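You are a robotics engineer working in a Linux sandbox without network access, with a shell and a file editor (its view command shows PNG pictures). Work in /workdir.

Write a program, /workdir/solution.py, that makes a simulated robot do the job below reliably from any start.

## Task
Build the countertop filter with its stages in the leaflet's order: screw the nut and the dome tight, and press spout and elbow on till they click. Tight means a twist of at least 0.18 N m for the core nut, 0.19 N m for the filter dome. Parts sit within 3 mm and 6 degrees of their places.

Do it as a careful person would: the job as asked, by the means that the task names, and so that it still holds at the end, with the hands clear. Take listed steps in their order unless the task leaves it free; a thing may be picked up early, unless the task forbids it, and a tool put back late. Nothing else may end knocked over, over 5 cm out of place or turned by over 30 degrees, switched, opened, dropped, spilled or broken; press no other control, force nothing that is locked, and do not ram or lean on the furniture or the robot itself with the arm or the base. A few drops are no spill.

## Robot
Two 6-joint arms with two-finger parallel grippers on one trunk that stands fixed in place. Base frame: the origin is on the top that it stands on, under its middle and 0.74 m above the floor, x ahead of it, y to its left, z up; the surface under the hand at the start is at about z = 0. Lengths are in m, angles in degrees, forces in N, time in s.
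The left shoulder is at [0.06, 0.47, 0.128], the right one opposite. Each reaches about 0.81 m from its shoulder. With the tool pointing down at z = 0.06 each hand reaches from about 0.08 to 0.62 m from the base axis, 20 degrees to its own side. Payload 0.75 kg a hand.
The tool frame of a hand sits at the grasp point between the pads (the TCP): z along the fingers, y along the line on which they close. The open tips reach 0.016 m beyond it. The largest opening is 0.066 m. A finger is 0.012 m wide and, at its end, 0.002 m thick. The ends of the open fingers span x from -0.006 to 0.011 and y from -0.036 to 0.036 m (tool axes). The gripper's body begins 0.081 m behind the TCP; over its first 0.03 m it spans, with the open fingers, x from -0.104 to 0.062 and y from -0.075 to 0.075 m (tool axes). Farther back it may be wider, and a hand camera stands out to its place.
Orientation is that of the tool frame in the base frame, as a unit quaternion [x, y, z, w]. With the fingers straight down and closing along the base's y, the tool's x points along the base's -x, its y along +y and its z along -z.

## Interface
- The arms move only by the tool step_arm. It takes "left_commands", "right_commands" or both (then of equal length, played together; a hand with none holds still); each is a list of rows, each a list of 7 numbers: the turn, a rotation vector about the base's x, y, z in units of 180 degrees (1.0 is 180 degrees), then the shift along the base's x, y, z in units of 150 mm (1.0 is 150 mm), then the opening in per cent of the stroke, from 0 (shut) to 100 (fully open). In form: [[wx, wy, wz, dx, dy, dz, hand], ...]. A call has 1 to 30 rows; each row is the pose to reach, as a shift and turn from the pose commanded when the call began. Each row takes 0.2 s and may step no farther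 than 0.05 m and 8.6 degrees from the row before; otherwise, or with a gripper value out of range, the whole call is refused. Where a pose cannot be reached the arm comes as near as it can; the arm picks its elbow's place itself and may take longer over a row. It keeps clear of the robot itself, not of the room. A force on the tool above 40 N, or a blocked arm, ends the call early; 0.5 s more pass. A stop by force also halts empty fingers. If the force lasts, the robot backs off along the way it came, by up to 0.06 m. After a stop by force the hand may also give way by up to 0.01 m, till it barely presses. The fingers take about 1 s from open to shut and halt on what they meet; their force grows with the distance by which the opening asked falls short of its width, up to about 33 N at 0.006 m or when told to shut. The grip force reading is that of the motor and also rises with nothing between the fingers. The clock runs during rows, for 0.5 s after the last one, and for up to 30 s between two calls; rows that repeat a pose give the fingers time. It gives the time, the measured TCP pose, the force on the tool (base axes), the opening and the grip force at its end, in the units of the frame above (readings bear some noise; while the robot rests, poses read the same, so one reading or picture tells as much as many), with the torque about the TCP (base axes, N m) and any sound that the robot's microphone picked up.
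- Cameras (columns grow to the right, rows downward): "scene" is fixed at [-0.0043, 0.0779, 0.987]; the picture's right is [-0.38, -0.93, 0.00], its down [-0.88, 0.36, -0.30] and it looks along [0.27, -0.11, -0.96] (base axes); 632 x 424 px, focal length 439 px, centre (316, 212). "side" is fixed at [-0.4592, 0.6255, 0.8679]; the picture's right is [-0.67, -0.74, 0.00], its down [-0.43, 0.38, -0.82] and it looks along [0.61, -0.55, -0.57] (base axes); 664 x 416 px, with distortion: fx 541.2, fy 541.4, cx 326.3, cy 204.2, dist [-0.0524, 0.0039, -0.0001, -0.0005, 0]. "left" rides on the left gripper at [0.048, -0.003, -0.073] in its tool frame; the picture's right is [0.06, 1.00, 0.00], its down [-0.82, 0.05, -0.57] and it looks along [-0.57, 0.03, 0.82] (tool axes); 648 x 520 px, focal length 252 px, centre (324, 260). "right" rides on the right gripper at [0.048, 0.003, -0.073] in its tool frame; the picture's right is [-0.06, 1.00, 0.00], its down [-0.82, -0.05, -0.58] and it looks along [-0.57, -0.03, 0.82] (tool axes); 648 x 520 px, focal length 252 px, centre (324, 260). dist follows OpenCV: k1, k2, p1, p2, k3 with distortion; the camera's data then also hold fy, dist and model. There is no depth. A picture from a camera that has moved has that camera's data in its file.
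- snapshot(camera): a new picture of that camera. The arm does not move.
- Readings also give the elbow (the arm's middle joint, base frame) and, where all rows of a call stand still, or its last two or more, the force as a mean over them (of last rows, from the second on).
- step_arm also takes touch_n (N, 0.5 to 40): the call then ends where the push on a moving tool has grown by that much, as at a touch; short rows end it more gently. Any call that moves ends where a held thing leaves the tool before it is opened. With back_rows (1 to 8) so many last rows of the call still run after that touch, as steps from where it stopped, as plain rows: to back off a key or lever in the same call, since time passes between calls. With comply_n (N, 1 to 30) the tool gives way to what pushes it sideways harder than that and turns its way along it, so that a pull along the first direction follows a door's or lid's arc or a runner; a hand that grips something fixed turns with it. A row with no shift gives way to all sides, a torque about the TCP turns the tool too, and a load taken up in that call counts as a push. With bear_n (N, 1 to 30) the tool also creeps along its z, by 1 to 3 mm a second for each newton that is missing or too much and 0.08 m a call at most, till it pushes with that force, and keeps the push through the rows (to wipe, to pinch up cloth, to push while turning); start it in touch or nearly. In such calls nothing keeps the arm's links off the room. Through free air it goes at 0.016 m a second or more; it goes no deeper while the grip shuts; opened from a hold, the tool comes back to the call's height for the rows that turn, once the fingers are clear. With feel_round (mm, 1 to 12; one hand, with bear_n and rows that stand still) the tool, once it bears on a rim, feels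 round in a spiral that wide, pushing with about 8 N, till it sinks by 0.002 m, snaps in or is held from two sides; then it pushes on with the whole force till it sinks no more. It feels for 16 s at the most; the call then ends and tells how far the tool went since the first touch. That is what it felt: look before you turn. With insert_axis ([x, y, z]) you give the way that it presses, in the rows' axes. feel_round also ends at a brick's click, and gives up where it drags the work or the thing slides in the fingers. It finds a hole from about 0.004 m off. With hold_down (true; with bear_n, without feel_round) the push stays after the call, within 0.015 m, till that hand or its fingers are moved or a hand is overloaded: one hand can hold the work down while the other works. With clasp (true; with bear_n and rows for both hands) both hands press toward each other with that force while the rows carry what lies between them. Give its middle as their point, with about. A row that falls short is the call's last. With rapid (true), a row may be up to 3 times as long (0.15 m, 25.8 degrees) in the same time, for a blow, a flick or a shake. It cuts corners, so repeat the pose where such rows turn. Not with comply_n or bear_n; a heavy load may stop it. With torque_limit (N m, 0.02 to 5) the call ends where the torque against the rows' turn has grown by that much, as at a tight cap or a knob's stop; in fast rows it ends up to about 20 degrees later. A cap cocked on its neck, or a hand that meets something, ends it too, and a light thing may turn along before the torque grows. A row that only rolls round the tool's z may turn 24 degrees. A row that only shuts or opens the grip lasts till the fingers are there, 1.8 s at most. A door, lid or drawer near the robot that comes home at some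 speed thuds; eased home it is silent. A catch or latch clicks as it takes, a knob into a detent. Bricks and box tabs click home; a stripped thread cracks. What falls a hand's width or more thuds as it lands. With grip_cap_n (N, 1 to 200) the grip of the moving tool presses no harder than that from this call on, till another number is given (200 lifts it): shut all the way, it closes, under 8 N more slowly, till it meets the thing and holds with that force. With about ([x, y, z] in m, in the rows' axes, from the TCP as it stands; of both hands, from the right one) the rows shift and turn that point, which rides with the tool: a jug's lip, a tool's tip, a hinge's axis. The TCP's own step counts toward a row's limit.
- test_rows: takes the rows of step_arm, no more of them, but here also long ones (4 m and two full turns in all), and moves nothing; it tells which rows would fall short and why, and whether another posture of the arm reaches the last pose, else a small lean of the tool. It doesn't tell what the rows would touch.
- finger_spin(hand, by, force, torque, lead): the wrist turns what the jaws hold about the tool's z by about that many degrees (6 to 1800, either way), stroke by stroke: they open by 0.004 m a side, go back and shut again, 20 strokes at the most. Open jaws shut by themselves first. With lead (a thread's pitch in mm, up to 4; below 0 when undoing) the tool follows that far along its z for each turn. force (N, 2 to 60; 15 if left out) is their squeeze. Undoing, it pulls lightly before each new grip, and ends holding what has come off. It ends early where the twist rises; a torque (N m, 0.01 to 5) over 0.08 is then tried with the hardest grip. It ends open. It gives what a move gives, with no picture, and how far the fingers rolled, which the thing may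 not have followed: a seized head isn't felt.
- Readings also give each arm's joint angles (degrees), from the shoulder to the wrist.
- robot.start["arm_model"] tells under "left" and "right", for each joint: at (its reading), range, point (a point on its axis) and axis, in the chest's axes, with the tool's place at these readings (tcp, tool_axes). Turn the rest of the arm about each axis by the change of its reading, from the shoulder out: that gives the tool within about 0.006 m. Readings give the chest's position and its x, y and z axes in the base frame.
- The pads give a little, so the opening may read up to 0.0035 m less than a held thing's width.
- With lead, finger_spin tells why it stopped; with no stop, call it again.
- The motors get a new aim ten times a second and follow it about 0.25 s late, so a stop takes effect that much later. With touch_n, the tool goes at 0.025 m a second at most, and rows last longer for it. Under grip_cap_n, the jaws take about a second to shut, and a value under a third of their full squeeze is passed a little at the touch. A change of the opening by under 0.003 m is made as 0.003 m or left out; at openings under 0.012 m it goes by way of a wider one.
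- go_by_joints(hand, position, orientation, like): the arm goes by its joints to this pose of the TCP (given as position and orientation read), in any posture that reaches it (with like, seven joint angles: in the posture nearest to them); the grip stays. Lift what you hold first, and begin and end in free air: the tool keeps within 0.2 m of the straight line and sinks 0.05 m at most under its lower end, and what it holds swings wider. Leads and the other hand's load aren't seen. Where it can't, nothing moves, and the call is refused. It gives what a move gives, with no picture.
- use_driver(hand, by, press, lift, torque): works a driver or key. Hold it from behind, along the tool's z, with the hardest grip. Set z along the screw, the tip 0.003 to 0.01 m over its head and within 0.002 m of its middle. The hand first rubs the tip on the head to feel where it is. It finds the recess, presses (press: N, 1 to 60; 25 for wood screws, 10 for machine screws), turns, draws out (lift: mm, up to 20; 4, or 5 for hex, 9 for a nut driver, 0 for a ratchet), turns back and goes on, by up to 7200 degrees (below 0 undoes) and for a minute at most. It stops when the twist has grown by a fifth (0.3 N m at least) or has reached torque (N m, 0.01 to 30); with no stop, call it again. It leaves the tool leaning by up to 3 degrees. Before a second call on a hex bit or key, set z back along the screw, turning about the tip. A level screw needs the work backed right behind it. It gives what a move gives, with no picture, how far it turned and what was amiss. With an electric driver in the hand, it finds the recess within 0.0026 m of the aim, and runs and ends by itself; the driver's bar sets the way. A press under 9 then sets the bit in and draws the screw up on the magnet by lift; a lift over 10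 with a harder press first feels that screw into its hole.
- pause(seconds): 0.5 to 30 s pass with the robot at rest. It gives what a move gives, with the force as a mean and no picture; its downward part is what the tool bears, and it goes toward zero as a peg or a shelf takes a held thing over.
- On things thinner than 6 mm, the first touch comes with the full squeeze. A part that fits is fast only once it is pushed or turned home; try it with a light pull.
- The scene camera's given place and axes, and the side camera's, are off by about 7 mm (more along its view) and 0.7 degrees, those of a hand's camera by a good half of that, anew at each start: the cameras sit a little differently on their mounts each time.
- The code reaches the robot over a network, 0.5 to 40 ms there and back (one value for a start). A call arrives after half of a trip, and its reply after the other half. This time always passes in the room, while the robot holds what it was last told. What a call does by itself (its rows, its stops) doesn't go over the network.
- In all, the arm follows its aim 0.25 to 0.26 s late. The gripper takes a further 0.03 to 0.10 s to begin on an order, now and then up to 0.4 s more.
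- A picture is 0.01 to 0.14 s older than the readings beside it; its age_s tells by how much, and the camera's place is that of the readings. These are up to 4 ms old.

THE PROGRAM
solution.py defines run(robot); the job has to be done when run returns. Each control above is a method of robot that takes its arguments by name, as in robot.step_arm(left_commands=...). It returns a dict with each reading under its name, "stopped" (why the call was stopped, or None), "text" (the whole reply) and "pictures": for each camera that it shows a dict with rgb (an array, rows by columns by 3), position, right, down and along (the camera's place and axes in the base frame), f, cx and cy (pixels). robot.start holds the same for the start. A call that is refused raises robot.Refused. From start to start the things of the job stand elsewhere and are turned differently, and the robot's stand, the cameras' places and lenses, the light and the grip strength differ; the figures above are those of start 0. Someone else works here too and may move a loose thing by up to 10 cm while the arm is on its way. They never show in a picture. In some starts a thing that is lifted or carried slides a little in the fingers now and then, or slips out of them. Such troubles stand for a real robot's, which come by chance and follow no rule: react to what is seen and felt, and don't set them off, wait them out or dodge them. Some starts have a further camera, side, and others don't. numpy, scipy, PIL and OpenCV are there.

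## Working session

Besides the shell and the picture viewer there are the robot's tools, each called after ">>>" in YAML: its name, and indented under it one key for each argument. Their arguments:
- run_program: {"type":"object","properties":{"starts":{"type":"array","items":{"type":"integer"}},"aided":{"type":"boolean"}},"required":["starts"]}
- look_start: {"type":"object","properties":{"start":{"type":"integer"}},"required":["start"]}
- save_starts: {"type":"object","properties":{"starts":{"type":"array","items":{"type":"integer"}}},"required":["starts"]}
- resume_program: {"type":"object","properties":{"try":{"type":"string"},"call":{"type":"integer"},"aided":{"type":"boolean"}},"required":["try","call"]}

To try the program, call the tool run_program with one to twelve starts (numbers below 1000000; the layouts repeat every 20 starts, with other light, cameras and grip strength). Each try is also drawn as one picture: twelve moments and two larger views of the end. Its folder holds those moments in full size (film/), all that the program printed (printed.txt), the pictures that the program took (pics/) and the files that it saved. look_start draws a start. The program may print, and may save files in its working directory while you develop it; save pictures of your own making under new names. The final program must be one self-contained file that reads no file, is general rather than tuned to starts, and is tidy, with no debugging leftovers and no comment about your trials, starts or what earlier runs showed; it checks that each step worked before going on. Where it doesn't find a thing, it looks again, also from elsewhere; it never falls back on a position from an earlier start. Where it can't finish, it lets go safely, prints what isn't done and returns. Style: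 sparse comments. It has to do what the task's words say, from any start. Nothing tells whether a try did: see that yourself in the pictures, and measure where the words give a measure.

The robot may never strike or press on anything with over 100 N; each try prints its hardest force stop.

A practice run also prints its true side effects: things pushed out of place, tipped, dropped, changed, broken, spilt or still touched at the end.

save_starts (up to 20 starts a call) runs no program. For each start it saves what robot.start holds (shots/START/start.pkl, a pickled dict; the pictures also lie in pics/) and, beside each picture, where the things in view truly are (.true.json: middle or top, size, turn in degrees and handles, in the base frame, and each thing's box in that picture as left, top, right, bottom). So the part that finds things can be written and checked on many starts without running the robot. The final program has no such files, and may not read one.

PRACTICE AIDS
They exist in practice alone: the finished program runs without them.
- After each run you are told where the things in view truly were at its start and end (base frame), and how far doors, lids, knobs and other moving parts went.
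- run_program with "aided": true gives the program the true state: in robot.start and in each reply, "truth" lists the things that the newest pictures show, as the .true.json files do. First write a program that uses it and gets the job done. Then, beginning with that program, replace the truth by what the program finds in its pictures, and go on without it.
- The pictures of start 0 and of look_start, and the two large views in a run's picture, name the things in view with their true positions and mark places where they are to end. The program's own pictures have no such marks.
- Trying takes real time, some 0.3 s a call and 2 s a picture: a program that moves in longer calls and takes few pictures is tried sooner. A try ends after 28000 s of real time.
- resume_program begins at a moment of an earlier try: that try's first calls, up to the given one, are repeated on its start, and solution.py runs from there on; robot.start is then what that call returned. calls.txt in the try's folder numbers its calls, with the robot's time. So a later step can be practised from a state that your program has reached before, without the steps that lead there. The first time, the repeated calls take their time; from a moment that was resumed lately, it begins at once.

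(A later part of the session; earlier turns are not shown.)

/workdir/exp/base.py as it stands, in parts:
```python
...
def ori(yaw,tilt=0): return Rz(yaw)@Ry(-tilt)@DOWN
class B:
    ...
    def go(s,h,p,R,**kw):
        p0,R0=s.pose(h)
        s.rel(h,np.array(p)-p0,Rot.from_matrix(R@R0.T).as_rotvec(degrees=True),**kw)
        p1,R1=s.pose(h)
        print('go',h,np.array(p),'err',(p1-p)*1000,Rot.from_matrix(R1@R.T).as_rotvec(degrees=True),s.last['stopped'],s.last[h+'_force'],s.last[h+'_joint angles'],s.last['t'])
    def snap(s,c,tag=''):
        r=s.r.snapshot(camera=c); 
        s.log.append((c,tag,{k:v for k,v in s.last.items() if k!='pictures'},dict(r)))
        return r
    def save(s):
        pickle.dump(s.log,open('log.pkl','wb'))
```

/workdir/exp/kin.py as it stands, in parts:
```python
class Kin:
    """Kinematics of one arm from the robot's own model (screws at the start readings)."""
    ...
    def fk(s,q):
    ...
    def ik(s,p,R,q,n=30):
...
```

```bash
cd /workdir; cat > tools/an2.py <<'E'
import sys
exec(open('exp/base.py').read()); exec(open('exp/kin.py').read())
rec,am=pickle.load(open(sys.argv[1]+'/rec.pkl','rb'))
K=Kin(am['right'],np.array([0,0,0.128]))
np.set_printoptions(precision=2,suppress=True,linewidth=200,floatmode='fixed',sign=' ')
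qp=None
for i,(cp,cR,l) in enumerate(rec):
    q=np.array(l['right_joint angles'])[K.USED]
    p,R,J,_=K.fk(q)
    qc,e=K.ik(cp,cR,q)
    if i<45 or i%2==0 and i>62: print(i,(cp-[0.22,-0.04,0.22])*1000 if i<63 else '', (np.array(l['right_position'])-cp)*1000,'fk',np.round(np.abs(p-l['right_position']).max()*1000,1),'qc-q',qc-q,'dq',q-(qp if qp is not None else q))
    qp=q
E
python3 tools/an2.py runs/003_start3
```

```text
0 [ 0.00  0.00  0.00] [-0.20 -4.00 -4.60] fk 0.4 qc-q [ 0.18 -0.08 -0.71  0.04 -0.50  0.73] dq [ 0.00  0.00  0.00  0.00  0.00  0.00]
1 [ 0.00  0.00  0.00] [-0.10 -3.70 -4.40] fk 0.4 qc-q [ 0.18 -0.18 -0.61  0.04 -0.50  0.73] dq [ 0.00  0.10 -0.10  0.00  0.00  0.00]
2 [ 0.00  0.00  0.00] [-0.10 -3.50 -4.30] fk 0.4 qc-q [ 0.18 -0.18 -0.51  0.04 -0.60  0.73] dq [ 0.00  0.00 -0.10  0.00  0.10  0.00]
3 [ 1.00  0.00  0.00] [-0.70 -2.50 -4.00] fk 0.3 qc-q [ 0.06 -0.40 -0.14  0.04 -0.85  0.62] dq [ 0.00  0.30 -0.50  0.00  0.30  0.00]
4 [ 2.00  0.00  0.00] [-1.70 -2.40 -4.00] fk 0.7 qc-q [-0.06 -0.32 -0.16  0.04 -0.81  0.50] dq [ 0.00  0.00 -0.10  0.00  0.00  0.00]
5 [ 3.00  0.00  0.00] [-2.30 -1.90 -4.40] fk 0.2 qc-q [-0.18 -0.43 -0.19  0.04 -0.76  0.38] dq [ 0.00  0.20 -0.10  0.00  0.00  0.00]
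6 [ 4.00  0.00  0.00] [-3.20 -1.80 -4.30] fk 0.1 qc-q [-0.29 -0.35 -0.32  0.04 -0.72  0.27] dq [ 0.00  0.00  0.00  0.00  0.00  0.00]
7 [ 6.00  0.00  0.00] [-3.30 -2.40 -4.80] fk 0.3 qc-q [-0.32 -0.28 -0.48  0.04 -0.62  0.14] dq [-0.20  0.10 -0.10  0.00  0.00 -0.10]
8 [ 8.00  0.00  0.00] [-2.50 -1.40 -5.00] fk 0.3 qc-q [-0.26 -0.51 -0.15  0.04 -0.83  0.20] dq [-0.30  0.40 -0.60  0.00  0.30 -0.30]
9 [ 10.00   0.00   0.00] [-2.50 -1.10 -4.30] fk 0.3 qc-q [-0.29 -0.63  0.08  0.04 -0.93  0.17] dq [-0.20  0.30 -0.50  0.00  0.20 -0.20]
10 [ 14.00   0.00   0.00] [-2.60 -1.00 -3.70] fk 0.3 qc-q [-0.25 -0.57  0.12  0.04 -0.93  0.21] dq [-0.50  0.30 -0.60  0.00  0.20 -0.50]
11 [ 12.00   0.00   0.00] [-0.40 -0.80 -3.70] fk 0.4 qc-q [-0.02 -0.75  0.40  0.04 -1.03  0.44] dq [ 0.00  0.00  0.00  0.00  0.00  0.00]
12 [ 10.00   0.00   0.00] [ 1.60 -0.80 -3.80] fk 0.4 qc-q [ 0.21 -0.93  0.68  0.04 -1.13  0.67] dq [ 0.00  0.00  0.00  0.00  0.00  0.00]
13 [ 8.00  0.00  0.00] [ 2.40 -0.10 -4.80] fk 0.3 qc-q [ 0.24 -1.11  0.85  0.04 -1.03  0.70] dq [ 0.20  0.00  0.10  0.00 -0.20  0.20]
14 [ 6.00  0.00  0.00] [ 2.30  0.60 -4.50] fk 0.3 qc-q [ 0.18 -1.28  1.12  0.04 -1.12  0.64] dq [ 0.30  0.00  0.00  0.00  0.00  0.30]
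15 [ 4.00  0.00  0.00] [ 2.80  0.30 -6.80] fk 0.3 qc-q [ 0.31 -1.45  0.98  0.04 -1.12  0.77] dq [ 0.10  0.00  0.40  0.00 -0.10  0.10]
16 [ 2.00  0.00  0.00] [ 3.30  0.20 -8.00] fk 0.1 qc-q [ 0.34 -1.62  0.94  0.04 -1.11  0.80] dq [ 0.20  0.00  0.30  0.00 -0.10  0.20]
17 [ 0.00  0.00  0.00] [ 3.20  0.50 -8.80] fk 0.4 qc-q [ 0.38 -1.78  0.99  0.04 -1.10  0.83] dq [ 0.20  0.00  0.20  0.00 -0.10  0.20]
18 [-2.00  0.00  0.00] [  2.20   1.30 -10.10] fk 0.2 qc-q [ 0.21 -1.84  0.94  0.04 -1.08  0.67] dq [ 0.40 -0.10  0.30  0.00 -0.10  0.40]
19 [-4.00  0.00  0.00] [  2.60   1.70 -10.10] fk 0.5 qc-q [ 0.14 -2.00  1.19  0.04 -1.17  0.70] dq [ 0.30  0.00  0.00  0.00  0.00  0.20]
20 [-6.00  0.00  0.00] [  3.20   1.50 -10.10] fk 0.1 qc-q [ 0.28 -2.06  1.23  0.04 -1.25  0.74] dq [ 0.10 -0.10  0.20  0.00  0.00  0.20]
21 [-10.00   0.00   0.00] [  2.70   1.70 -10.30] fk 0.5 qc-q [ 0.25 -2.07  1.10  0.05 -1.22  0.71] dq [ 0.50 -0.30  0.60  0.00 -0.20  0.50]
22 [ 0.00  0.00  0.00] [-1.50 -0.10 -8.80] fk 0.3 qc-q [-0.22 -1.28  0.29  0.04 -1.00  0.23] dq [-0.70  0.00 -0.40  0.00  0.20 -0.70]
23 [ 0.00  1.00  0.00] [-1.40 -1.10 -8.60] fk 0.4 qc-q [-0.18 -1.06 -0.05  0.04 -0.88  0.28] dq [ 0.00  0.00  0.00  0.00  0.00  0.00]
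24 [ 0.00  2.00  0.00] [-1.30 -1.70 -6.50] fk 0.5 qc-q [-0.14 -0.84  0.01  0.04 -0.86  0.32] dq [ 0.00  0.00 -0.40  0.00  0.10  0.00]
25 [ 0.00  3.00  0.00] [-1.00 -1.50 -4.00] fk 0.3 qc-q [-0.09 -0.71  0.26  0.04 -1.04  0.36] dq [ 0.00  0.10 -0.60  0.00  0.30  0.00]
26 [ 0.00  4.00  0.00] [-0.60 -1.90 -4.80] fk 0.4 qc-q [-0.05 -0.59  0.02  0.04 -0.91  0.41] dq [ 0.00  0.10 -0.10  0.00  0.00  0.00]
27 [ 0.00  6.00  0.00] [ 0.00 -2.50 -4.70] fk 0.4 qc-q [ 0.03 -0.54 -0.09  0.04 -0.86  0.49] dq [ 0.00  0.40 -0.60  0.00  0.20  0.00]
28 [ 0.00  8.00  0.00] [ 0.40 -2.60 -4.40] fk 0.2 qc-q [ 0.12 -0.48 -0.10  0.05 -0.80  0.58] dq [ 0.00  0.40 -0.70  0.00  0.20  0.00]
29 [  0.00  10.00   0.00] [ 1.30 -2.20 -4.10] fk 0.3 qc-q [ 0.20 -0.72  0.28  0.05 -1.04  0.66] dq [ 0.00  0.70 -1.10  0.00  0.50  0.00]
30 [  0.00  14.00   0.00] [ 1.20 -3.10 -4.70] fk 0.3 qc-q [ 0.27 -0.48 -0.21  0.05 -0.80  0.73] dq [ 0.10  0.70 -1.00  0.00  0.30  0.10]
31 [  0.00  12.00   0.00] [ 1.20 -1.00 -4.70] fk 0.6 qc-q [ 0.09 -0.95  0.54  0.05 -1.07  0.65] dq [ 0.10  0.00  0.00  0.00  0.00  0.00]
32 [  0.00  10.00   0.00] [ 1.00  1.10 -6.40] fk 0.2 qc-q [ 0.00 -1.42  0.98  0.15 -1.04  0.56] dq [ 0.00  0.00  0.30 -0.10 -0.30  0.00]
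33 [ 0.00  8.00  0.00] [  0.40   1.30 -11.70] fk 0.4 qc-q [-0.08 -1.88  0.70  0.15 -0.90  0.48] dq [ 0.00  0.00  1.00  0.00 -0.40  0.00]
34 [ 0.00  6.00  0.00] [  0.30   2.20 -12.30] fk 0.5 qc-q [-0.17 -2.04  0.91  0.14 -0.96  0.39] dq [ 0.00 -0.30  0.50  0.00 -0.20  0.00]
35 [ 0.00  4.00  0.00] [ -0.40   2.50 -11.50] fk 0.5 qc-q [-0.15 -1.99  0.92  0.14 -1.01  0.31] dq [-0.10 -0.50  0.70  0.00 -0.20  0.00]
36 [ 0.00  2.00  0.00] [ -1.30   2.50 -10.90] fk 0.6 qc-q [-0.24 -1.94  0.91  0.14 -1.06  0.22] dq [ 0.00 -0.50  0.70  0.00 -0.20  0.00]
37 [ 0.00  0.00  0.00] [ -1.50   2.80 -10.80] fk 0.4 qc-q [-0.32 -1.98  0.89  0.14 -1.10  0.13] dq [ 0.00 -0.40  0.70  0.00 -0.20  0.00]
38 [ 0.00 -2.00  0.00] [ -1.20   3.30 -10.90] fk 0.5 qc-q [-0.31 -2.12  1.06  0.14 -1.13  0.15] dq [-0.10 -0.30  0.50  0.00 -0.20 -0.10]
39 [ 0.00 -4.00  0.00] [ -1.90   3.00 -11.30] fk 0.1 qc-q [-0.40 -1.95  0.83  0.14 -0.96  0.16] dq [ 0.00 -0.60  0.90  0.00 -0.40 -0.10]
40 [ 0.00 -6.00  0.00] [ -1.10   2.50 -10.80] fk 0.2 qc-q [-0.29 -1.89  0.79  0.14 -0.89  0.27] dq [-0.20 -0.50  0.70  0.00 -0.30 -0.20]
41 [  0.00 -10.00   0.00] [ -1.60   2.80 -10.70] fk 0.1 qc-q [-0.37 -1.94  0.87  0.14 -1.02  0.19] dq [-0.10 -0.80  1.20  0.00 -0.30 -0.10]
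42 [ 0.00  0.00  0.00] [ 0.50 -1.90 -4.30] fk 0.6 qc-q [ 0.08 -0.68  0.09  0.14 -0.90  0.63] dq [ 0.00  0.90 -2.50  0.00  1.00  0.00]
43 [ 0.00  0.00  1.00] [ 0.40 -1.30 -3.90] fk 0.5 qc-q [ 0.08 -0.76  0.36  0.14 -1.09  0.63] dq [ 0.00  0.10 -0.50  0.00  0.40  0.00]
44 [ 0.00  0.00  2.00] [ 0.50 -1.40 -4.20] fk 0.2 qc-q [ 0.08 -0.73  0.33  0.14 -0.99  0.63] dq [ 0.00  0.00 -0.20  0.00  0.10  0.00]
64  [ 2.03 -2.98 -3.84] fk 0.7 qc-q [ 0.36 -0.58  0.02 -0.14 -0.87  0.93] dq [  1.20   6.30 -14.60  -1.90  11.40   1.40]
66  [  1.91   0.09 -11.13] fk 0.6 qc-q [ 0.30 -1.73  0.54 -0.04 -0.82  0.71] dq [  2.30  -3.80  11.10   2.00 -13.30   0.60]
68  [ -0.14   3.74 -13.20] fk 0.6 qc-q [-0.34 -2.46  1.21  0.26 -0.89 -0.21] dq [ -1.60  -1.90  11.20   3.10 -11.80  -1.20]
70  [-1.87  1.18  0.04] fk 0.3 qc-q [-0.41 -0.50  0.82  0.21 -0.78  0.10] dq [-3.30  0.70  0.80  5.00  4.90 -4.50]
72  [ -2.84   2.19 -11.01] fk 0.4 qc-q [-0.33 -1.67  0.45 -0.18 -0.76  0.56] dq [ -1.60 -10.20  19.40  -1.50 -14.90   2.40]
74  [-3.08 -1.68 -6.10] fk 0.3 qc-q [-0.28 -0.49 -0.55 -0.08 -0.53  0.07] dq [  3.20  10.60 -18.40  -2.20  12.60   0.00]
76  [ -1.06   0.90 -11.51] fk 0.3 qc-q [-0.20 -1.58  0.31 -0.01 -0.94  0.04] dq [-2.10 -7.50  9.30 -2.70 -7.40 -4.20]
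78  [-3.00 -0.72  2.31] fk 0.5 qc-q [-0.33  0.29  0.27 -0.24 -1.01  0.80] dq [-1.40  2.50  1.90 -1.30 -9.00  4.30]
80  [-3.48 -4.94 -2.35] fk 0.4 qc-q [-0.30  0.05 -0.68  0.32 -0.70 -0.03] dq [-7.40  5.20 -1.70  5.50 -0.60 -9.80]
82  [-3.52 -4.81 -2.26] fk 0.6 qc-q [-0.25  0.12 -0.75  0.10 -0.64  0.03] dq [ -7.40   2.40  -5.50   3.40   8.80 -10.20]
84  [-3.72  0.17  2.32] fk 0.5 qc-q [-0.56  0.22  0.21  0.01 -1.00 -0.09] dq [-3.20  3.90  1.90 -0.70 -4.50 -5.60]
86  [-2.76 -4.78 -0.80] fk 0.2 qc-q [ 0.22  0.15 -0.49 -0.29 -0.76  0.73] dq [ 0.50  3.00 -5.70 -4.40  9.60  1.60]
88  [ 1.60 -3.10 -2.35] fk 0.2 qc-q [ 0.39 -0.43 -0.06  0.22 -0.51  0.13] dq [ 0.60 -3.70  4.10  0.20  1.30 -2.00]
90  [-1.25 -5.46 -2.23] fk 0.3 qc-q [ 0.26  0.08 -0.57 -0.03 -0.60  0.02] dq [ 6.50  4.60 -5.10 -1.60  1.50 -1.00]
92  [ 1.10 -3.89 -4.52] fk 0.3 qc-q [ 0.51 -0.29 -0.52 -0.33 -0.48  1.08] dq [ 2.70  3.30 -6.60 -4.00  4.70 10.80]
94  [ 0.28 -3.41 -4.66] fk 0.0 qc-q [ 0.15 -0.34 -0.49  0.04 -0.52  0.68] dq [ 0.10  4.40 -9.40  6.70  7.50 -0.20]
96  [-2.73 -3.69 -3.99] fk 0.4 qc-q [-0.24 -0.00 -0.75  0.20 -0.46  0.12] dq [-2.00  7.00 -4.50  0.10  2.00 -0.40]
98  [-1.82 -1.44  0.59] fk 0.2 qc-q [-0.20  0.02  0.11 -0.01 -0.62  0.75] dq [-0.40  1.30  2.60  7.50 -2.20  1.30]
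100  [-1.75  0.14  1.94] fk 0.2 qc-q [-0.32 -0.24  0.72  0.12 -0.92 -0.01] dq [-1.40  0.80  0.90  2.80  0.10 -2.20]
102  [ 0.41 -3.33 -3.15] fk 0.3 qc-q [ 0.10 -0.30 -0.30  0.10 -0.78  0.88] dq [ 4.00  2.20 -3.30 -1.10  3.30  6.90]
```

```bash
cd /workdir; cat > exp/e3.py <<'E'
def run(robot):
    b=B(robot)
    T={t['name']:np.array(t['centre']) for t in robot.start['truth']}
    base=T['filter base'].copy(); base[2]=0
    def go2(h,p,R,**k): b.go(h,p,R,**k); b.go(h,p,R,**k)
    Z=np.array([0,0,1.])
    b.go('right',[0.2,-0.21,0.27],ori(0))
    go2('right',base+0.2*Z,ori(0)); b.snap('right','base')
    go2('right',base+0.14*Z,ori(70,10)); b.snap('right','base')
    go2('right',base+[0.005,0.015,0.11],ori(70,20)); b.snap('right','base')
    go2('right',base+[0.005,0.015,0.125],ori(70,45)); b.snap('right','base')
    go2('right',base+[-0.01,-0.03,0.08],ori(70,40)); b.snap('right','base')
    b.go('right',base+[-0.02,-0.06,0.22],ori(70,20))
    # gripper seen from the other hand
    b.go('right',[0.22,-0.05,0.25],ori(0,0))
    b.go('left',[0.22,0.25,0.3],ori(-90,10))
    go2('left',[0.22,0.16,0.33],ori(-90,55)); b.snap('left','grip')
    go2('right',[0.22,-0.05,0.25],ori(90,0)); b.snap('left','grip')
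    go2('right',[0.22,-0.05,0.25],ori(90,0),grip=30); b.snap('left','grip')
    b.go('left',[0.22,0.25,0.3],ori(-60,10))
    b.go('left',[0.3,0.25,0.25],ori(0,0))
    go2('left',[0.4,0.2,0.2],ori(0,10)); b.snap('left','leaf')
    b.go('left',[0.3,0.3,0.25],ori(0,0))
    b.go('right',[0.3,-0.05,0.25],ori(0,0),grip=100)
    go2('right',[0.42,-0.02,0.1],ori(0,0)); b.snap('right','leaf')
    b.go('right',[0.3,-0.05,0.25],ori(0,0))
    b.go('right',[0.19,-0.15,0.22],ori(0,0))
    for n,z in [('pressure plate',0.045),('core nut',0.04),('inlet elbow',0.06)]:
        p=T[n].copy(); p[2]=z
        go2('right',p+[0,0,0.04],ori(60,0)); b.snap('right',n)
        go2('right',p,ori(60,0)); b.snap('right',n)
    go2('right',T['inlet elbow']+[0.015,0,0.02],ori(0,20)); b.snap('right','elbow')
    b.go('right',[0.2,-0.25,0.22],ori(0,0))
    b.go('right',[0.28,-0.27,0.22],ori(0,0)); b.snap('right','spout')
    go2('right',[0.31,-0.27,0.17],ori(60,0)); b.snap('right','spout')
    b.go('right',[0.31,-0.27,0.23],ori(60,0))
    go2('right',T['filter dome']+[0,0,0.13],ori(60,0)); b.snap('right','dome')
    go2('right',[0.25,-0.2,0.2],ori(20,25)); b.snap('right','dome')
    go2('right',[0.26,-0.2,0.1],ori(0,35)); b.snap('right','dome')
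    for n,z in [('core seal',0.04),('sediment stage',0.05),('alloy stage',0.05),('carbon stage',0.05)]:
        p=T[n].copy(); p[2]=z
        go2('left',p+[0,0,0.05],ori(-45,0)); b.snap('left',n)
        go2('left',p,ori(-45,0)); b.snap('left',n)
    b.save()
E
cat exp/base.py exp/kin.py exp/e3.py > solution.py; sed -i 's/^        print(.go.*/        if s.last["stopped"]: print(h,p,s.last["stopped"])/' solution.py
```

```text
(no output)
```

>>> run_program:
  starts: [3]
  aided: true

```text
start 3: the program ran to its end; ended at 103 s after 101 calls; force stops 0; side effects: none; picture: runs/004_start3/film.png
truly, at the start (base frame, m): filter base middle [0.214, 0.047, 0.082], turned -37.0 degrees; core seal middle [0.235, 0.295, 0.014], turned 90.0 degrees; sediment stage middle [0.285, 0.23, 0.014], turned 90.0 degrees; alloy stage middle [0.195, 0.36, 0.014], turned 90.0 degrees; carbon stage middle [0.355, 0.295, 0.014], turned 90.0 degrees; mineral stage middle [0.195, 0.23, 0.014], turned 90.0 degrees; stone stage middle [0.285, 0.36, 0.014], turned 90.0 degrees; pressure plate middle [0.182, -0.144, 0.016], turned 89.0 degrees; core nut middle [0.18, -0.209, 0.011], turned -91.0 degrees; filter dome middle [0.336, -0.161, 0.086], turned -91.0 degrees; spout middle [0.306, -0.271, 0.075], turned -91.0 degrees; inlet elbow middle [0.214, -0.275, 0.021], turned -91.0 degrees; stage tray middle [0.28, 0.295, 0.007], turned -90.0 degrees; red tea towel middle [0.286, 0.525, 0.022], its own corners [[0.327, 0.507, 0.001], [0.381, 0.438, 0.044], [0.226, 0.501, 0.001], [0.287, 0.642, 0.001]], 21% lying open; dome tray middle [0.265, -0.21, 0.016], turned -91.0 degrees; countertop filter leaflet middle [0.54, 0.104, 0.133], turned -89.0 degrees
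truly, at the end (base frame, m): filter base middle [0.214, 0.047, 0.082], turned -37.0 degrees; core seal middle [0.235, 0.295, 0.014], turned 90.0 degrees; sediment stage middle [0.285, 0.23, 0.014], turned 90.0 degrees; alloy stage middle [0.195, 0.36, 0.014], turned 90.0 degrees; carbon stage middle [0.355, 0.295, 0.014], turned 90.0 degrees; mineral stage middle [0.195, 0.23, 0.014], turned 90.0 degrees; stone stage middle [0.285, 0.36, 0.014], turned 90.0 degrees; pressure plate middle [0.182, -0.144, 0.016], turned 89.0 degrees; core nut middle [0.18, -0.209, 0.011], turned -91.0 degrees; filter dome middle [0.336, -0.161, 0.086], turned -91.0 degrees; spout middle [0.306, -0.271, 0.075], turned -91.0 degrees; inlet elbow middle [0.214, -0.275, 0.021], turned -91.0 degrees; stage tray middle [0.28, 0.295, 0.007], turned -90.0 degrees; dome tray middle [0.265, -0.21, 0.016], turned -91.0 degrees; red tea towel middle [0.286, 0.525, 0.022], its own corners [[0.327, 0.507, 0.001], [0.381, 0.438, 0.044], [0.226, 0.501, 0.001], [0.287, 0.642, 0.001]], 21% lying open; countertop filter leaflet middle [0.54, 0.104, 0.133], turned -89.0 degrees
```

```bash
cd /workdir; cat > tools/logm.py <<'E'
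import sys,pickle,cv2,numpy as np
log=pickle.load(open(sys.argv[1]+'/log.pkl','rb')); idx=eval(sys.argv[2]); cols=int(sys.argv[3]); crop=eval(sys.argv[4]) if len(sys.argv)>4 else (0,0,648,520); sc=float(sys.argv[5]) if len(sys.argv)>5 else 1
ims=[]
for i in idx:
    c,tag,l,r=log[i]; im=r['pictures'][c]['rgb'][crop[1]:crop[3],crop[0]:crop[2],::-1].copy()
    im=cv2.resize(im,None,fx=sc,fy=sc,interpolation=cv2.INTER_CUBIC)
    cv2.putText(im,f'{i} {c} {tag}',(3,12),0,0.45,(0,255,255),1); ims.append(im)
while len(ims)%cols: ims.append(ims[0]*0)
cv2.imwrite('v/a.png',cv2.vconcat([cv2.hconcat(ims[i:i+cols]) for i in range(0,len(ims),cols)])); print(len(log))
E
python3 tools/logm.py runs/004_start3 "[1,2,3,4,5,6,7,8,9]" 3
```

```text
30
```

View /workdir/v/a.png

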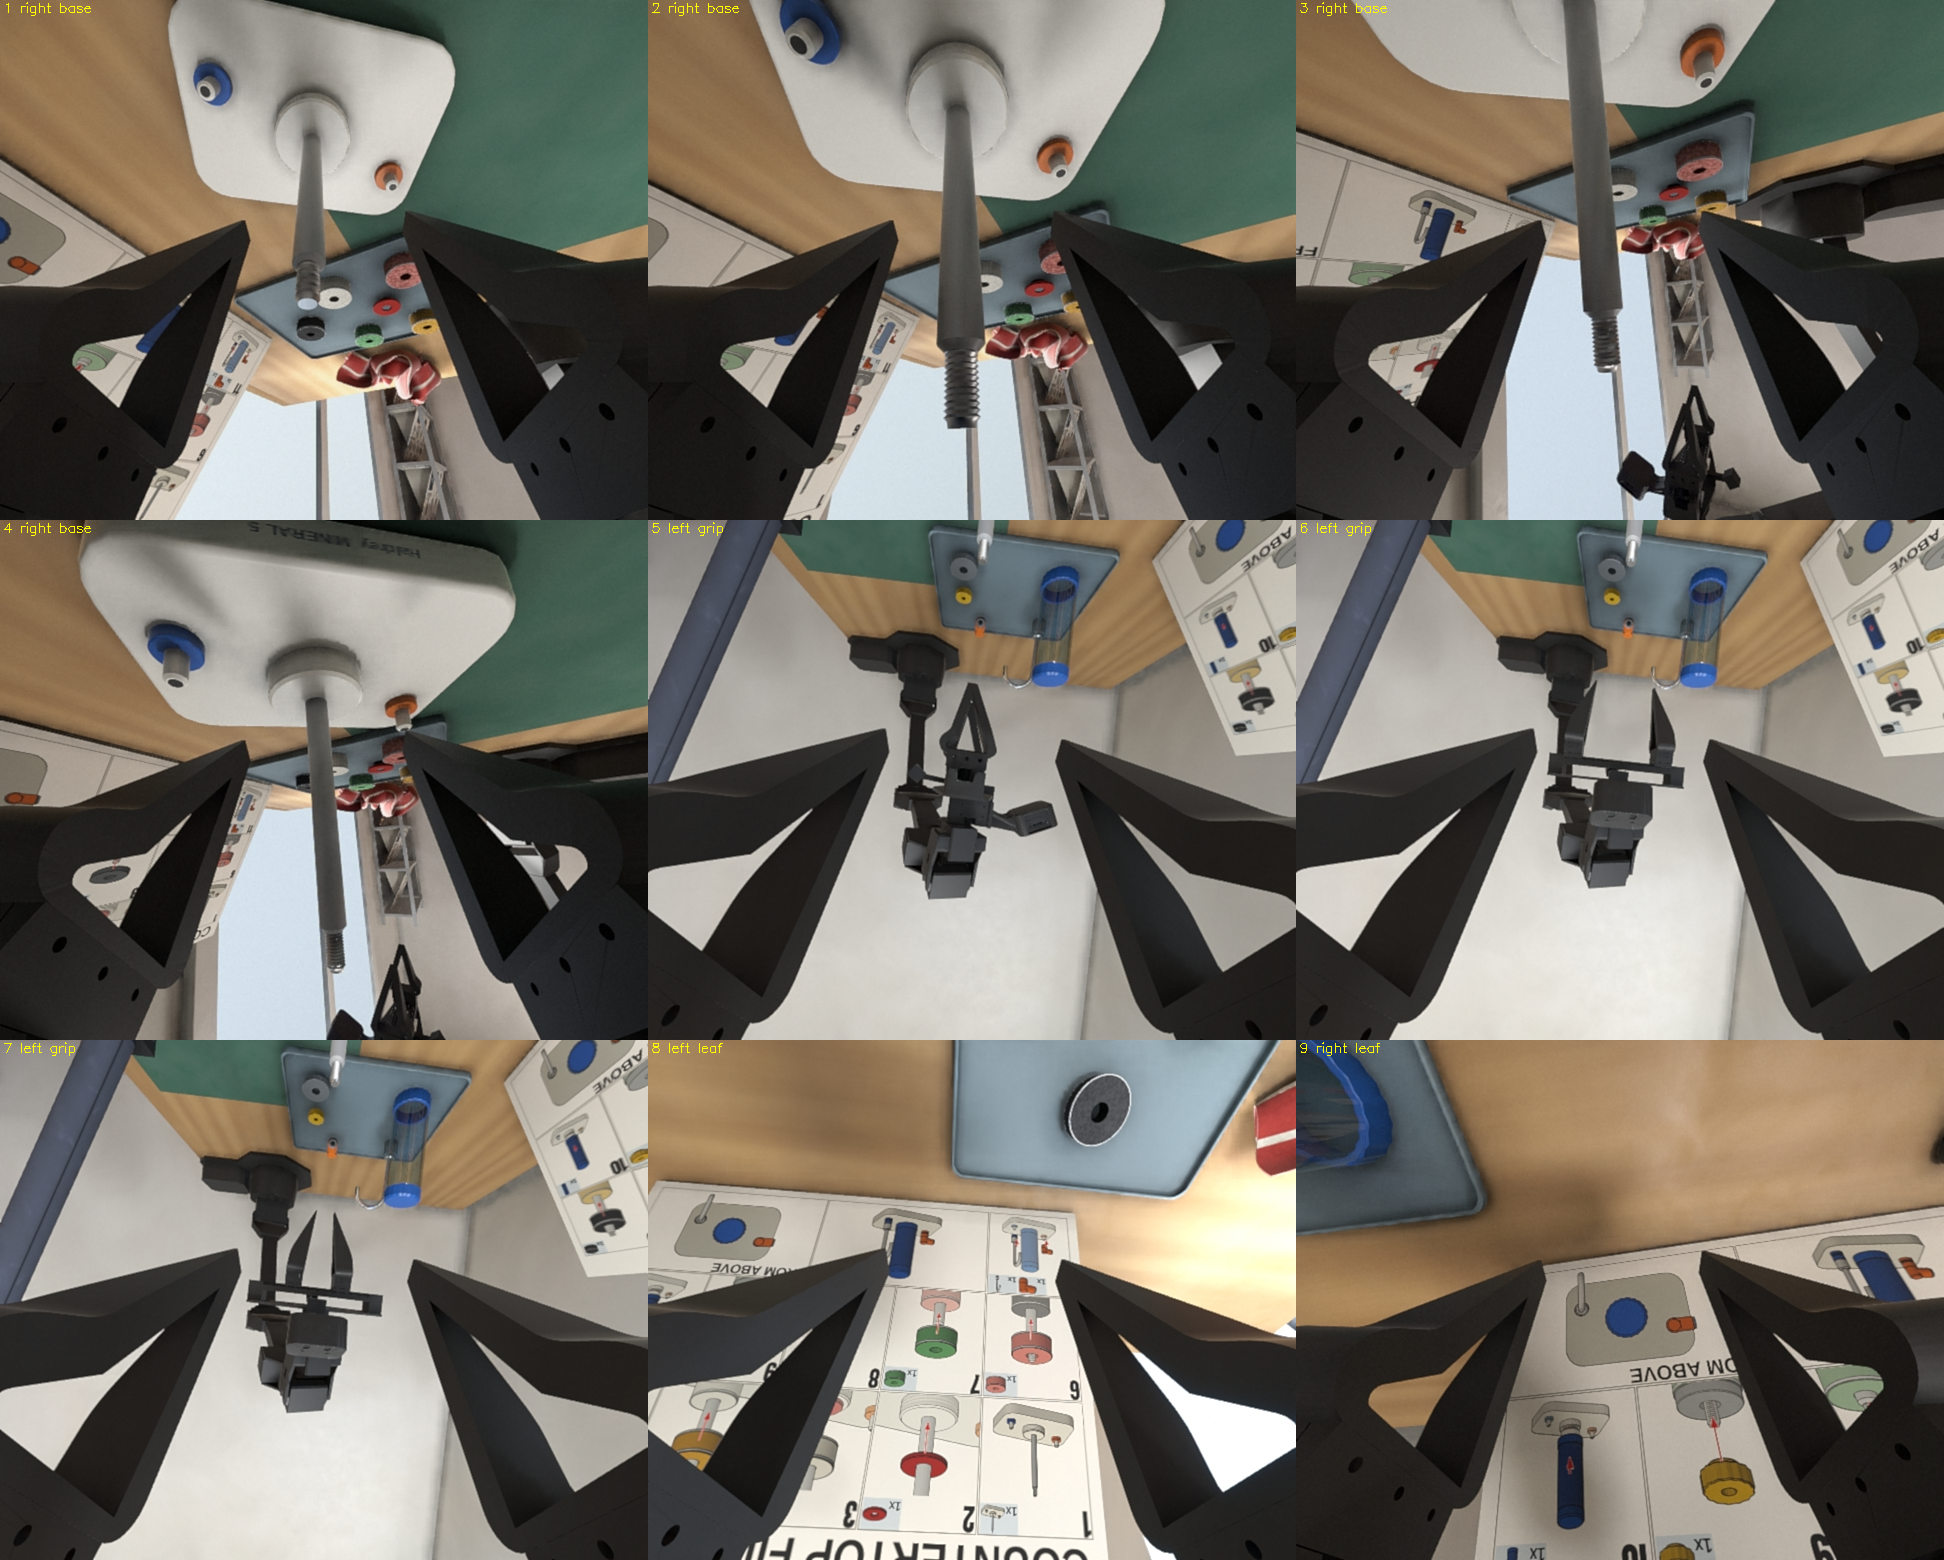

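```bash
cd /workdir; python3 tools/logm.py runs/004_start3 "[11,13,15,16,18,19,20,21,23,25,27,29]" 4 "(110,0,540,400)" 1.1
```

```text
30
```

View /workdir/v/a.png

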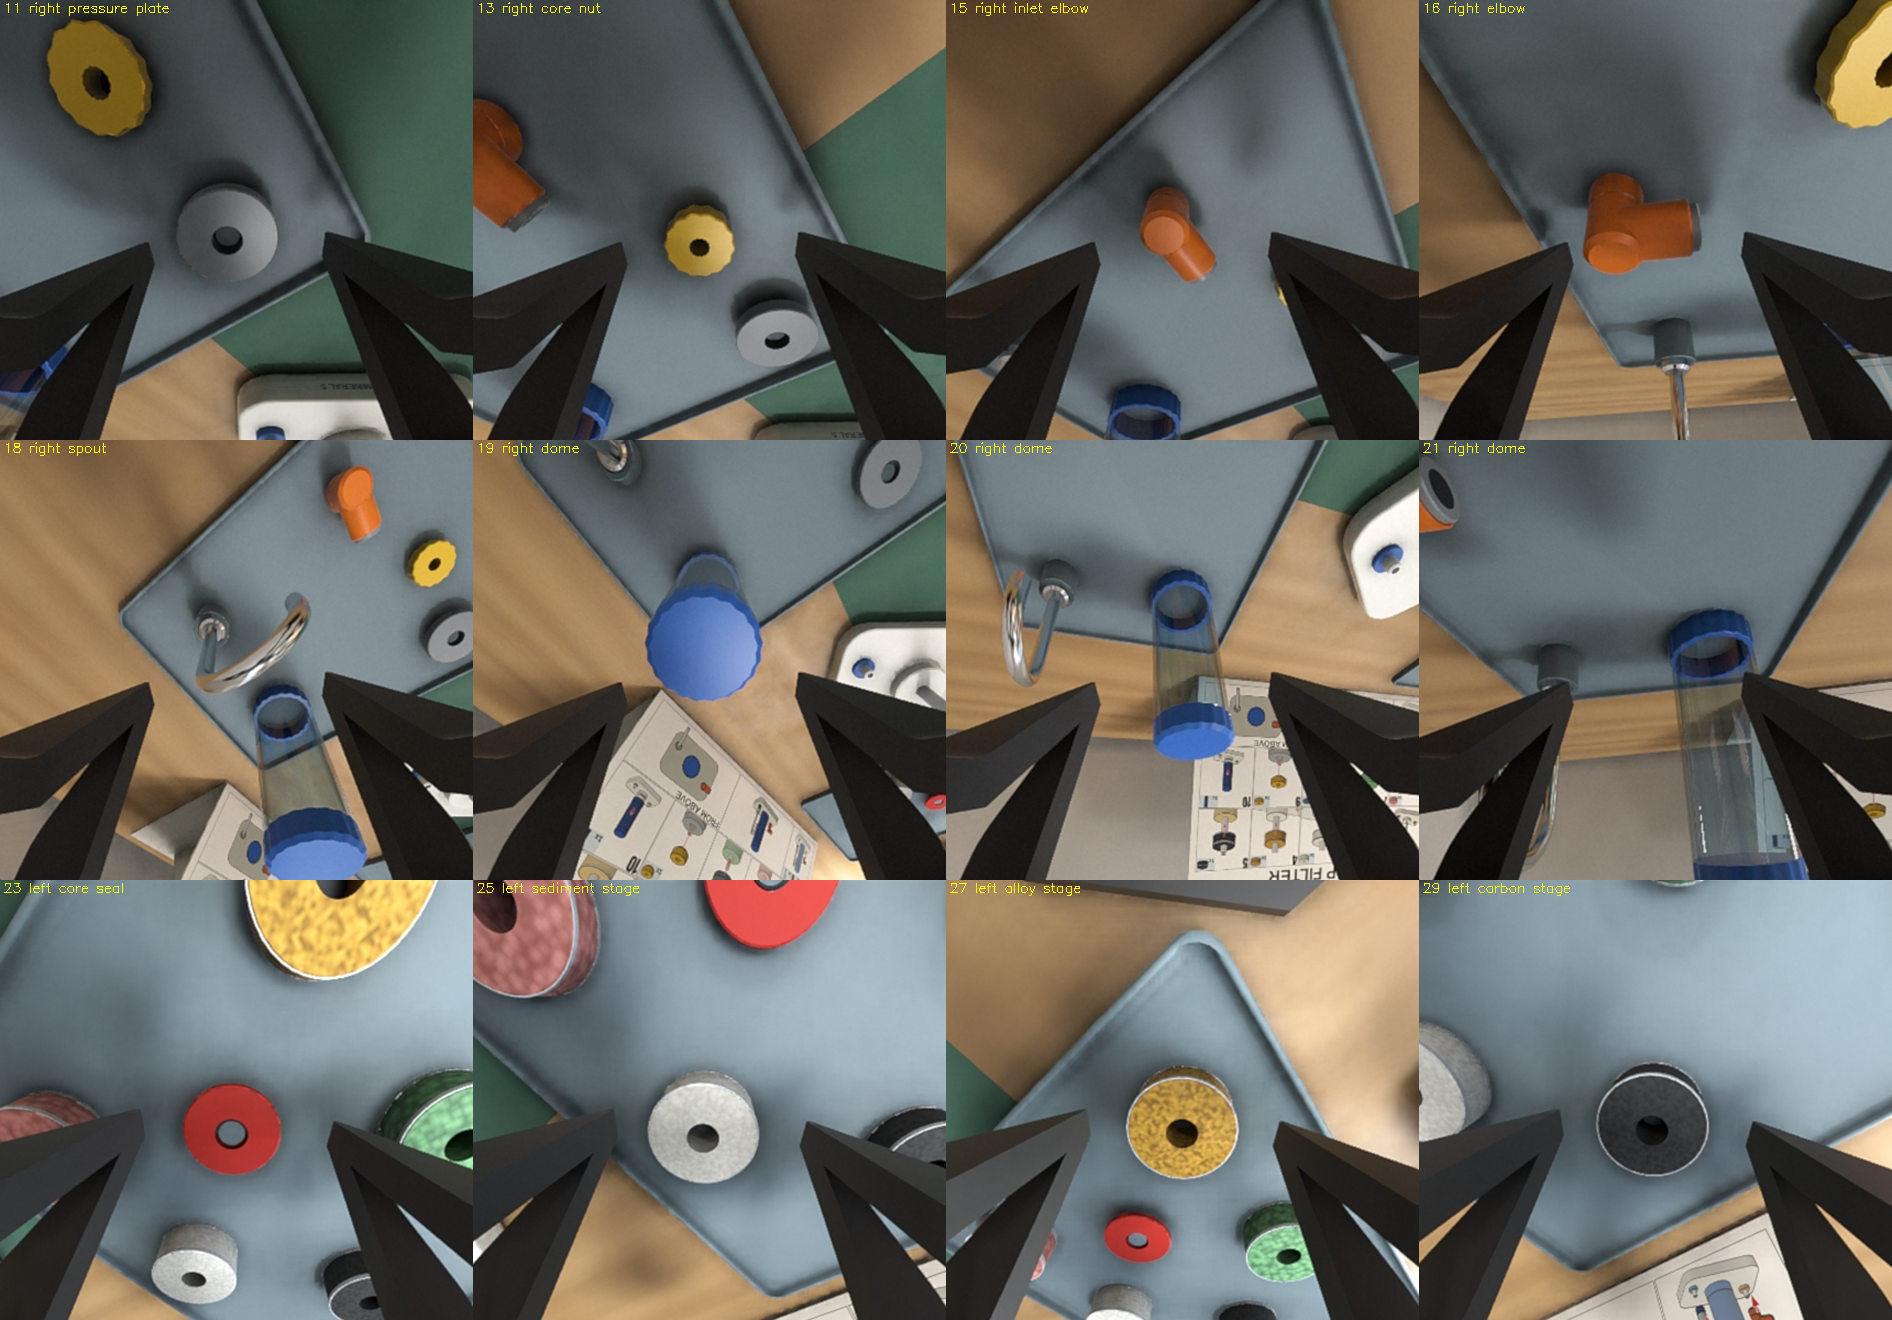

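```bash
cd /workdir; cat > tools/an2b.py <<'E'
import sys
exec(open('exp/base.py').read()); exec(open('exp/kin.py').read())
rec,am=pickle.load(open(sys.argv[1]+'/rec.pkl','rb'))
K=Kin(am['right'],np.array([0,0,0.128]))
np.set_printoptions(precision=2,suppress=True,linewidth=200,floatmode='fixed',sign=' ')
E=[];T=[];Q=[];P=[]
for i,(cp,cR,l) in enumerate(rec):
    q=np.array(l['right_joint angles'])[K.USED]
    q,_=K.ik(np.array(l['right_position']),Rot.from_quat(l['right_orientation']).as_matrix(),q)
    p,R,J,pts=K.fk(q)
    qc,e=K.ik(cp,cR,q)
    E.append(qc-q); T.append(J.T@np.r_[l['right_force'],l['right_ft_torque']]); Q.append(q); P.append([np.hypot(*(pts[2]-pts[0])[:2]),np.hypot(*(pts[4]-pts[0])[:2])])
E,T,Q,P=map(np.array,(E,T,Q,P)); D=np.diff(Q,axis=0,prepend=Q[:1])
for j in range(6):
    A=np.c_[T[:,j],np.ones(len(T)),P]
    c=np.linalg.lstsq(A,E[:,j],rcond=None)[0]
    m=np.arange(len(T))>62
    print(j,'coef',c,'res',np.std(E[:,j]-A@c).round(3),'std',E[:,j].std().round(2),'tau+',np.median(T[D[:,j]>.25,j]).round(2),T[D[:,j]>.25,j].std().round(2),'tau-',np.median(T[D[:,j]<-.25,j]).round(2),T[D[:,j]<-.25,j].std().round(2))
for i in list(range(3,42,2))+list(range(64,103,2)): print(i,T[i],D[i])
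E
python3 tools/an2b.py runs/003_start3
```

```text
0 coef [-0.32 -0.98 -4.62  3.68] res 0.209 std 0.23 tau+ -0.17 0.26 tau- 0.23 0.32
1 coef [  0.29   4.21  13.05 -16.19] res 0.524 std 0.66 tau+ 0.8 0.92 tau- -0.28 0.64
2 coef [-0.16  0.50  9.36 -3.47] res 0.272 std 0.58 tau+ -2.79 0.86 tau- 3.27 0.8
3 coef [-0.08  0.54  3.61 -2.27] res 0.124 std 0.13 tau+ 0.07 0.18 tau- 0.03 0.18
4 coef [ 0.06 -1.56 -4.77  3.14] res 0.176 std 0.22 tau+ 1.8 0.94 tau- -1.52 1.03
5 coef [-2.99  0.43 -0.93  0.24] res 0.149 std 0.27 tau+ -0.08 0.03 tau- 0.08 0.03
3 [-0.43  1.17  3.45 -0.16  2.27 -0.06] [-0.03  0.38 -0.64  0.07  0.41 -0.02]
5 [ 0.38  1.41  3.49  0.17  2.18 -0.01] [-0.07  0.17 -0.18  0.11  0.06 -0.06]
7 [ 0.25  1.20  3.56  0.18  2.41  0.11] [-0.29  0.05  0.02  0.10 -0.03 -0.17]
9 [ 0.32  1.36  3.43  0.23  2.18  0.07] [-0.23  0.17 -0.40  0.04  0.12 -0.23]
11 [-0.22 -0.18  0.34 -0.07  0.49 -0.02] [ 0.03  0.03 -0.04 -0.11 -0.03  0.02]
13 [ 0.18 -0.50 -1.03  0.07 -0.66 -0.10] [ 0.17  0.02  0.15  0.00 -0.18  0.17]
15 [-0.19 -0.86 -2.48 -0.09 -1.60 -0.11] [ 0.15 -0.04  0.51  0.03 -0.21  0.27]
17 [-0.56 -0.03 -2.13 -0.25 -1.85 -0.07] [ 0.27 -0.04  0.22 -0.03 -0.07  0.15]
19 [-0.21  0.13 -2.14 -0.09 -2.01 -0.11] [ 0.20 -0.04  0.07  0.01 -0.02  0.20]
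21 [-0.10 -0.14 -2.91 -0.07 -2.35 -0.08] [ 0.53 -0.32  0.53  0.02 -0.21  0.53]
23 [ 0.12  1.84  2.53  0.11  1.11  0.07] [-0.01  0.01 -0.06 -0.00  0.05 -0.01]
25 [-0.07  1.32  3.52  0.02  2.29 -0.02] [ 0.03  0.14 -0.70 -0.03  0.31  0.02]
27 [-0.37  1.55  3.71 -0.16  2.34 -0.06] [-0.03  0.28 -0.46  0.04  0.07 -0.02]
29 [-0.17  1.14  3.48 -0.07  2.41 -0.09] [-0.00  0.64 -1.06 -0.00  0.43 -0.00]
31 [ 0.46 -0.42 -0.24  0.20  0.05 -0.06] [ 0.00  0.02 -0.04 -0.00  0.01  0.00]
33 [ 0.19 -0.63 -3.46  0.07 -2.68 -0.02] [-0.01 -0.08  1.16  0.01 -0.46 -0.12]
35 [ 0.05 -0.97 -3.63  0.05 -2.61  0.02] [ 0.05 -0.46  0.58 -0.11 -0.16  0.04]
37 [-0.23 -0.52 -3.66 -0.06 -2.83  0.07] [-0.05 -0.40  0.60 -0.00 -0.21 -0.05]
39 [ 0.41 -0.40 -2.99  0.18 -2.42  0.08] [-0.02 -0.57  0.97 -0.00 -0.40 -0.02]
41 [-0.06 -0.59 -3.44 -0.01 -2.51  0.05] [-0.10 -0.84  1.27 -0.00 -0.43 -0.10]
64 [ 0.07  1.59  3.66  0.18  2.45 -0.11] [  1.09   6.19 -14.64  -1.86  11.47   1.35]
66 [-0.24  0.23 -2.98 -0.19 -2.44 -0.04] [  2.37  -3.74  11.06   2.05 -13.14   0.65]
68 [ 0.28 -0.83 -3.68  0.10 -2.59  0.08] [ -1.58  -1.96  11.32   3.03 -11.75  -1.34]
70 [ 0.22 -1.29 -0.63  0.09  0.11  0.09] [-3.44  0.67  0.89  5.17  4.84 -4.54]
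72 [ 0.42 -0.48 -3.52  0.14 -2.51 -0.08] [ -1.58 -10.18  19.40  -1.45 -14.90   2.51]
74 [ 0.25  1.30  3.53  0.25  2.61  0.07] [  3.23  10.60 -18.45  -2.18  12.66   0.16]
76 [-0.53 -0.25 -3.30 -0.06 -2.62  0.08] [-2.19 -7.47  9.31 -2.60 -7.39 -4.17]
78 [ 0.07 -1.03 -1.01 -0.01 -0.05 -0.08] [-1.48  2.52  1.89 -1.34 -9.00  4.20]
80 [ 0.36  0.41  2.15  0.21  1.17  0.04] [-7.36  5.20 -1.79  5.44 -0.65 -9.71]
82 [ 0.27  0.48  2.64  0.11  1.34  0.06] [ -7.42   2.41  -5.56   3.45   8.80 -10.20]
84 [ 0.16 -0.61 -0.35  0.11  0.17  0.06] [-3.15  3.91  1.85 -0.67 -4.46 -5.72]
86 [-0.49  0.29  2.43 -0.27  1.30 -0.08] [ 0.53  3.00 -5.66 -4.32  9.62  1.55]
88 [-0.25  0.07 -2.25 -0.08 -1.56  0.10] [ 0.54 -3.70  4.06  0.17  1.32 -1.95]
90 [ 0.01  0.27  2.53  0.20  1.39  0.11] [ 6.59  4.63 -5.09 -1.68  1.56 -0.89]
92 [-0.05  0.98  3.27 -0.04  1.80 -0.09] [ 2.74  3.16 -6.47 -4.01  4.66 10.63]
94 [ 0.19  0.67  2.94 -0.08  1.74 -0.05] [ 0.06  4.40 -9.38  6.71  7.45 -0.10]
96 [ 0.59  0.55  2.64  0.26  1.53  0.08] [-1.96  7.13 -4.61  0.16  2.10 -0.37]
98 [ 0.31 -1.33 -1.18  0.11 -0.04 -0.12] [-0.41  1.32  2.59  7.51 -2.11  1.24]
100 [ 0.03 -1.28 -1.26  0.05 -0.32  0.13] [-1.35  0.92  0.85  2.82  0.23 -2.20]
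102 [-0.27  0.72  2.97 -0.03  1.65 -0.12] [ 4.05  2.34 -3.52 -1.10  3.46  7.06]
```

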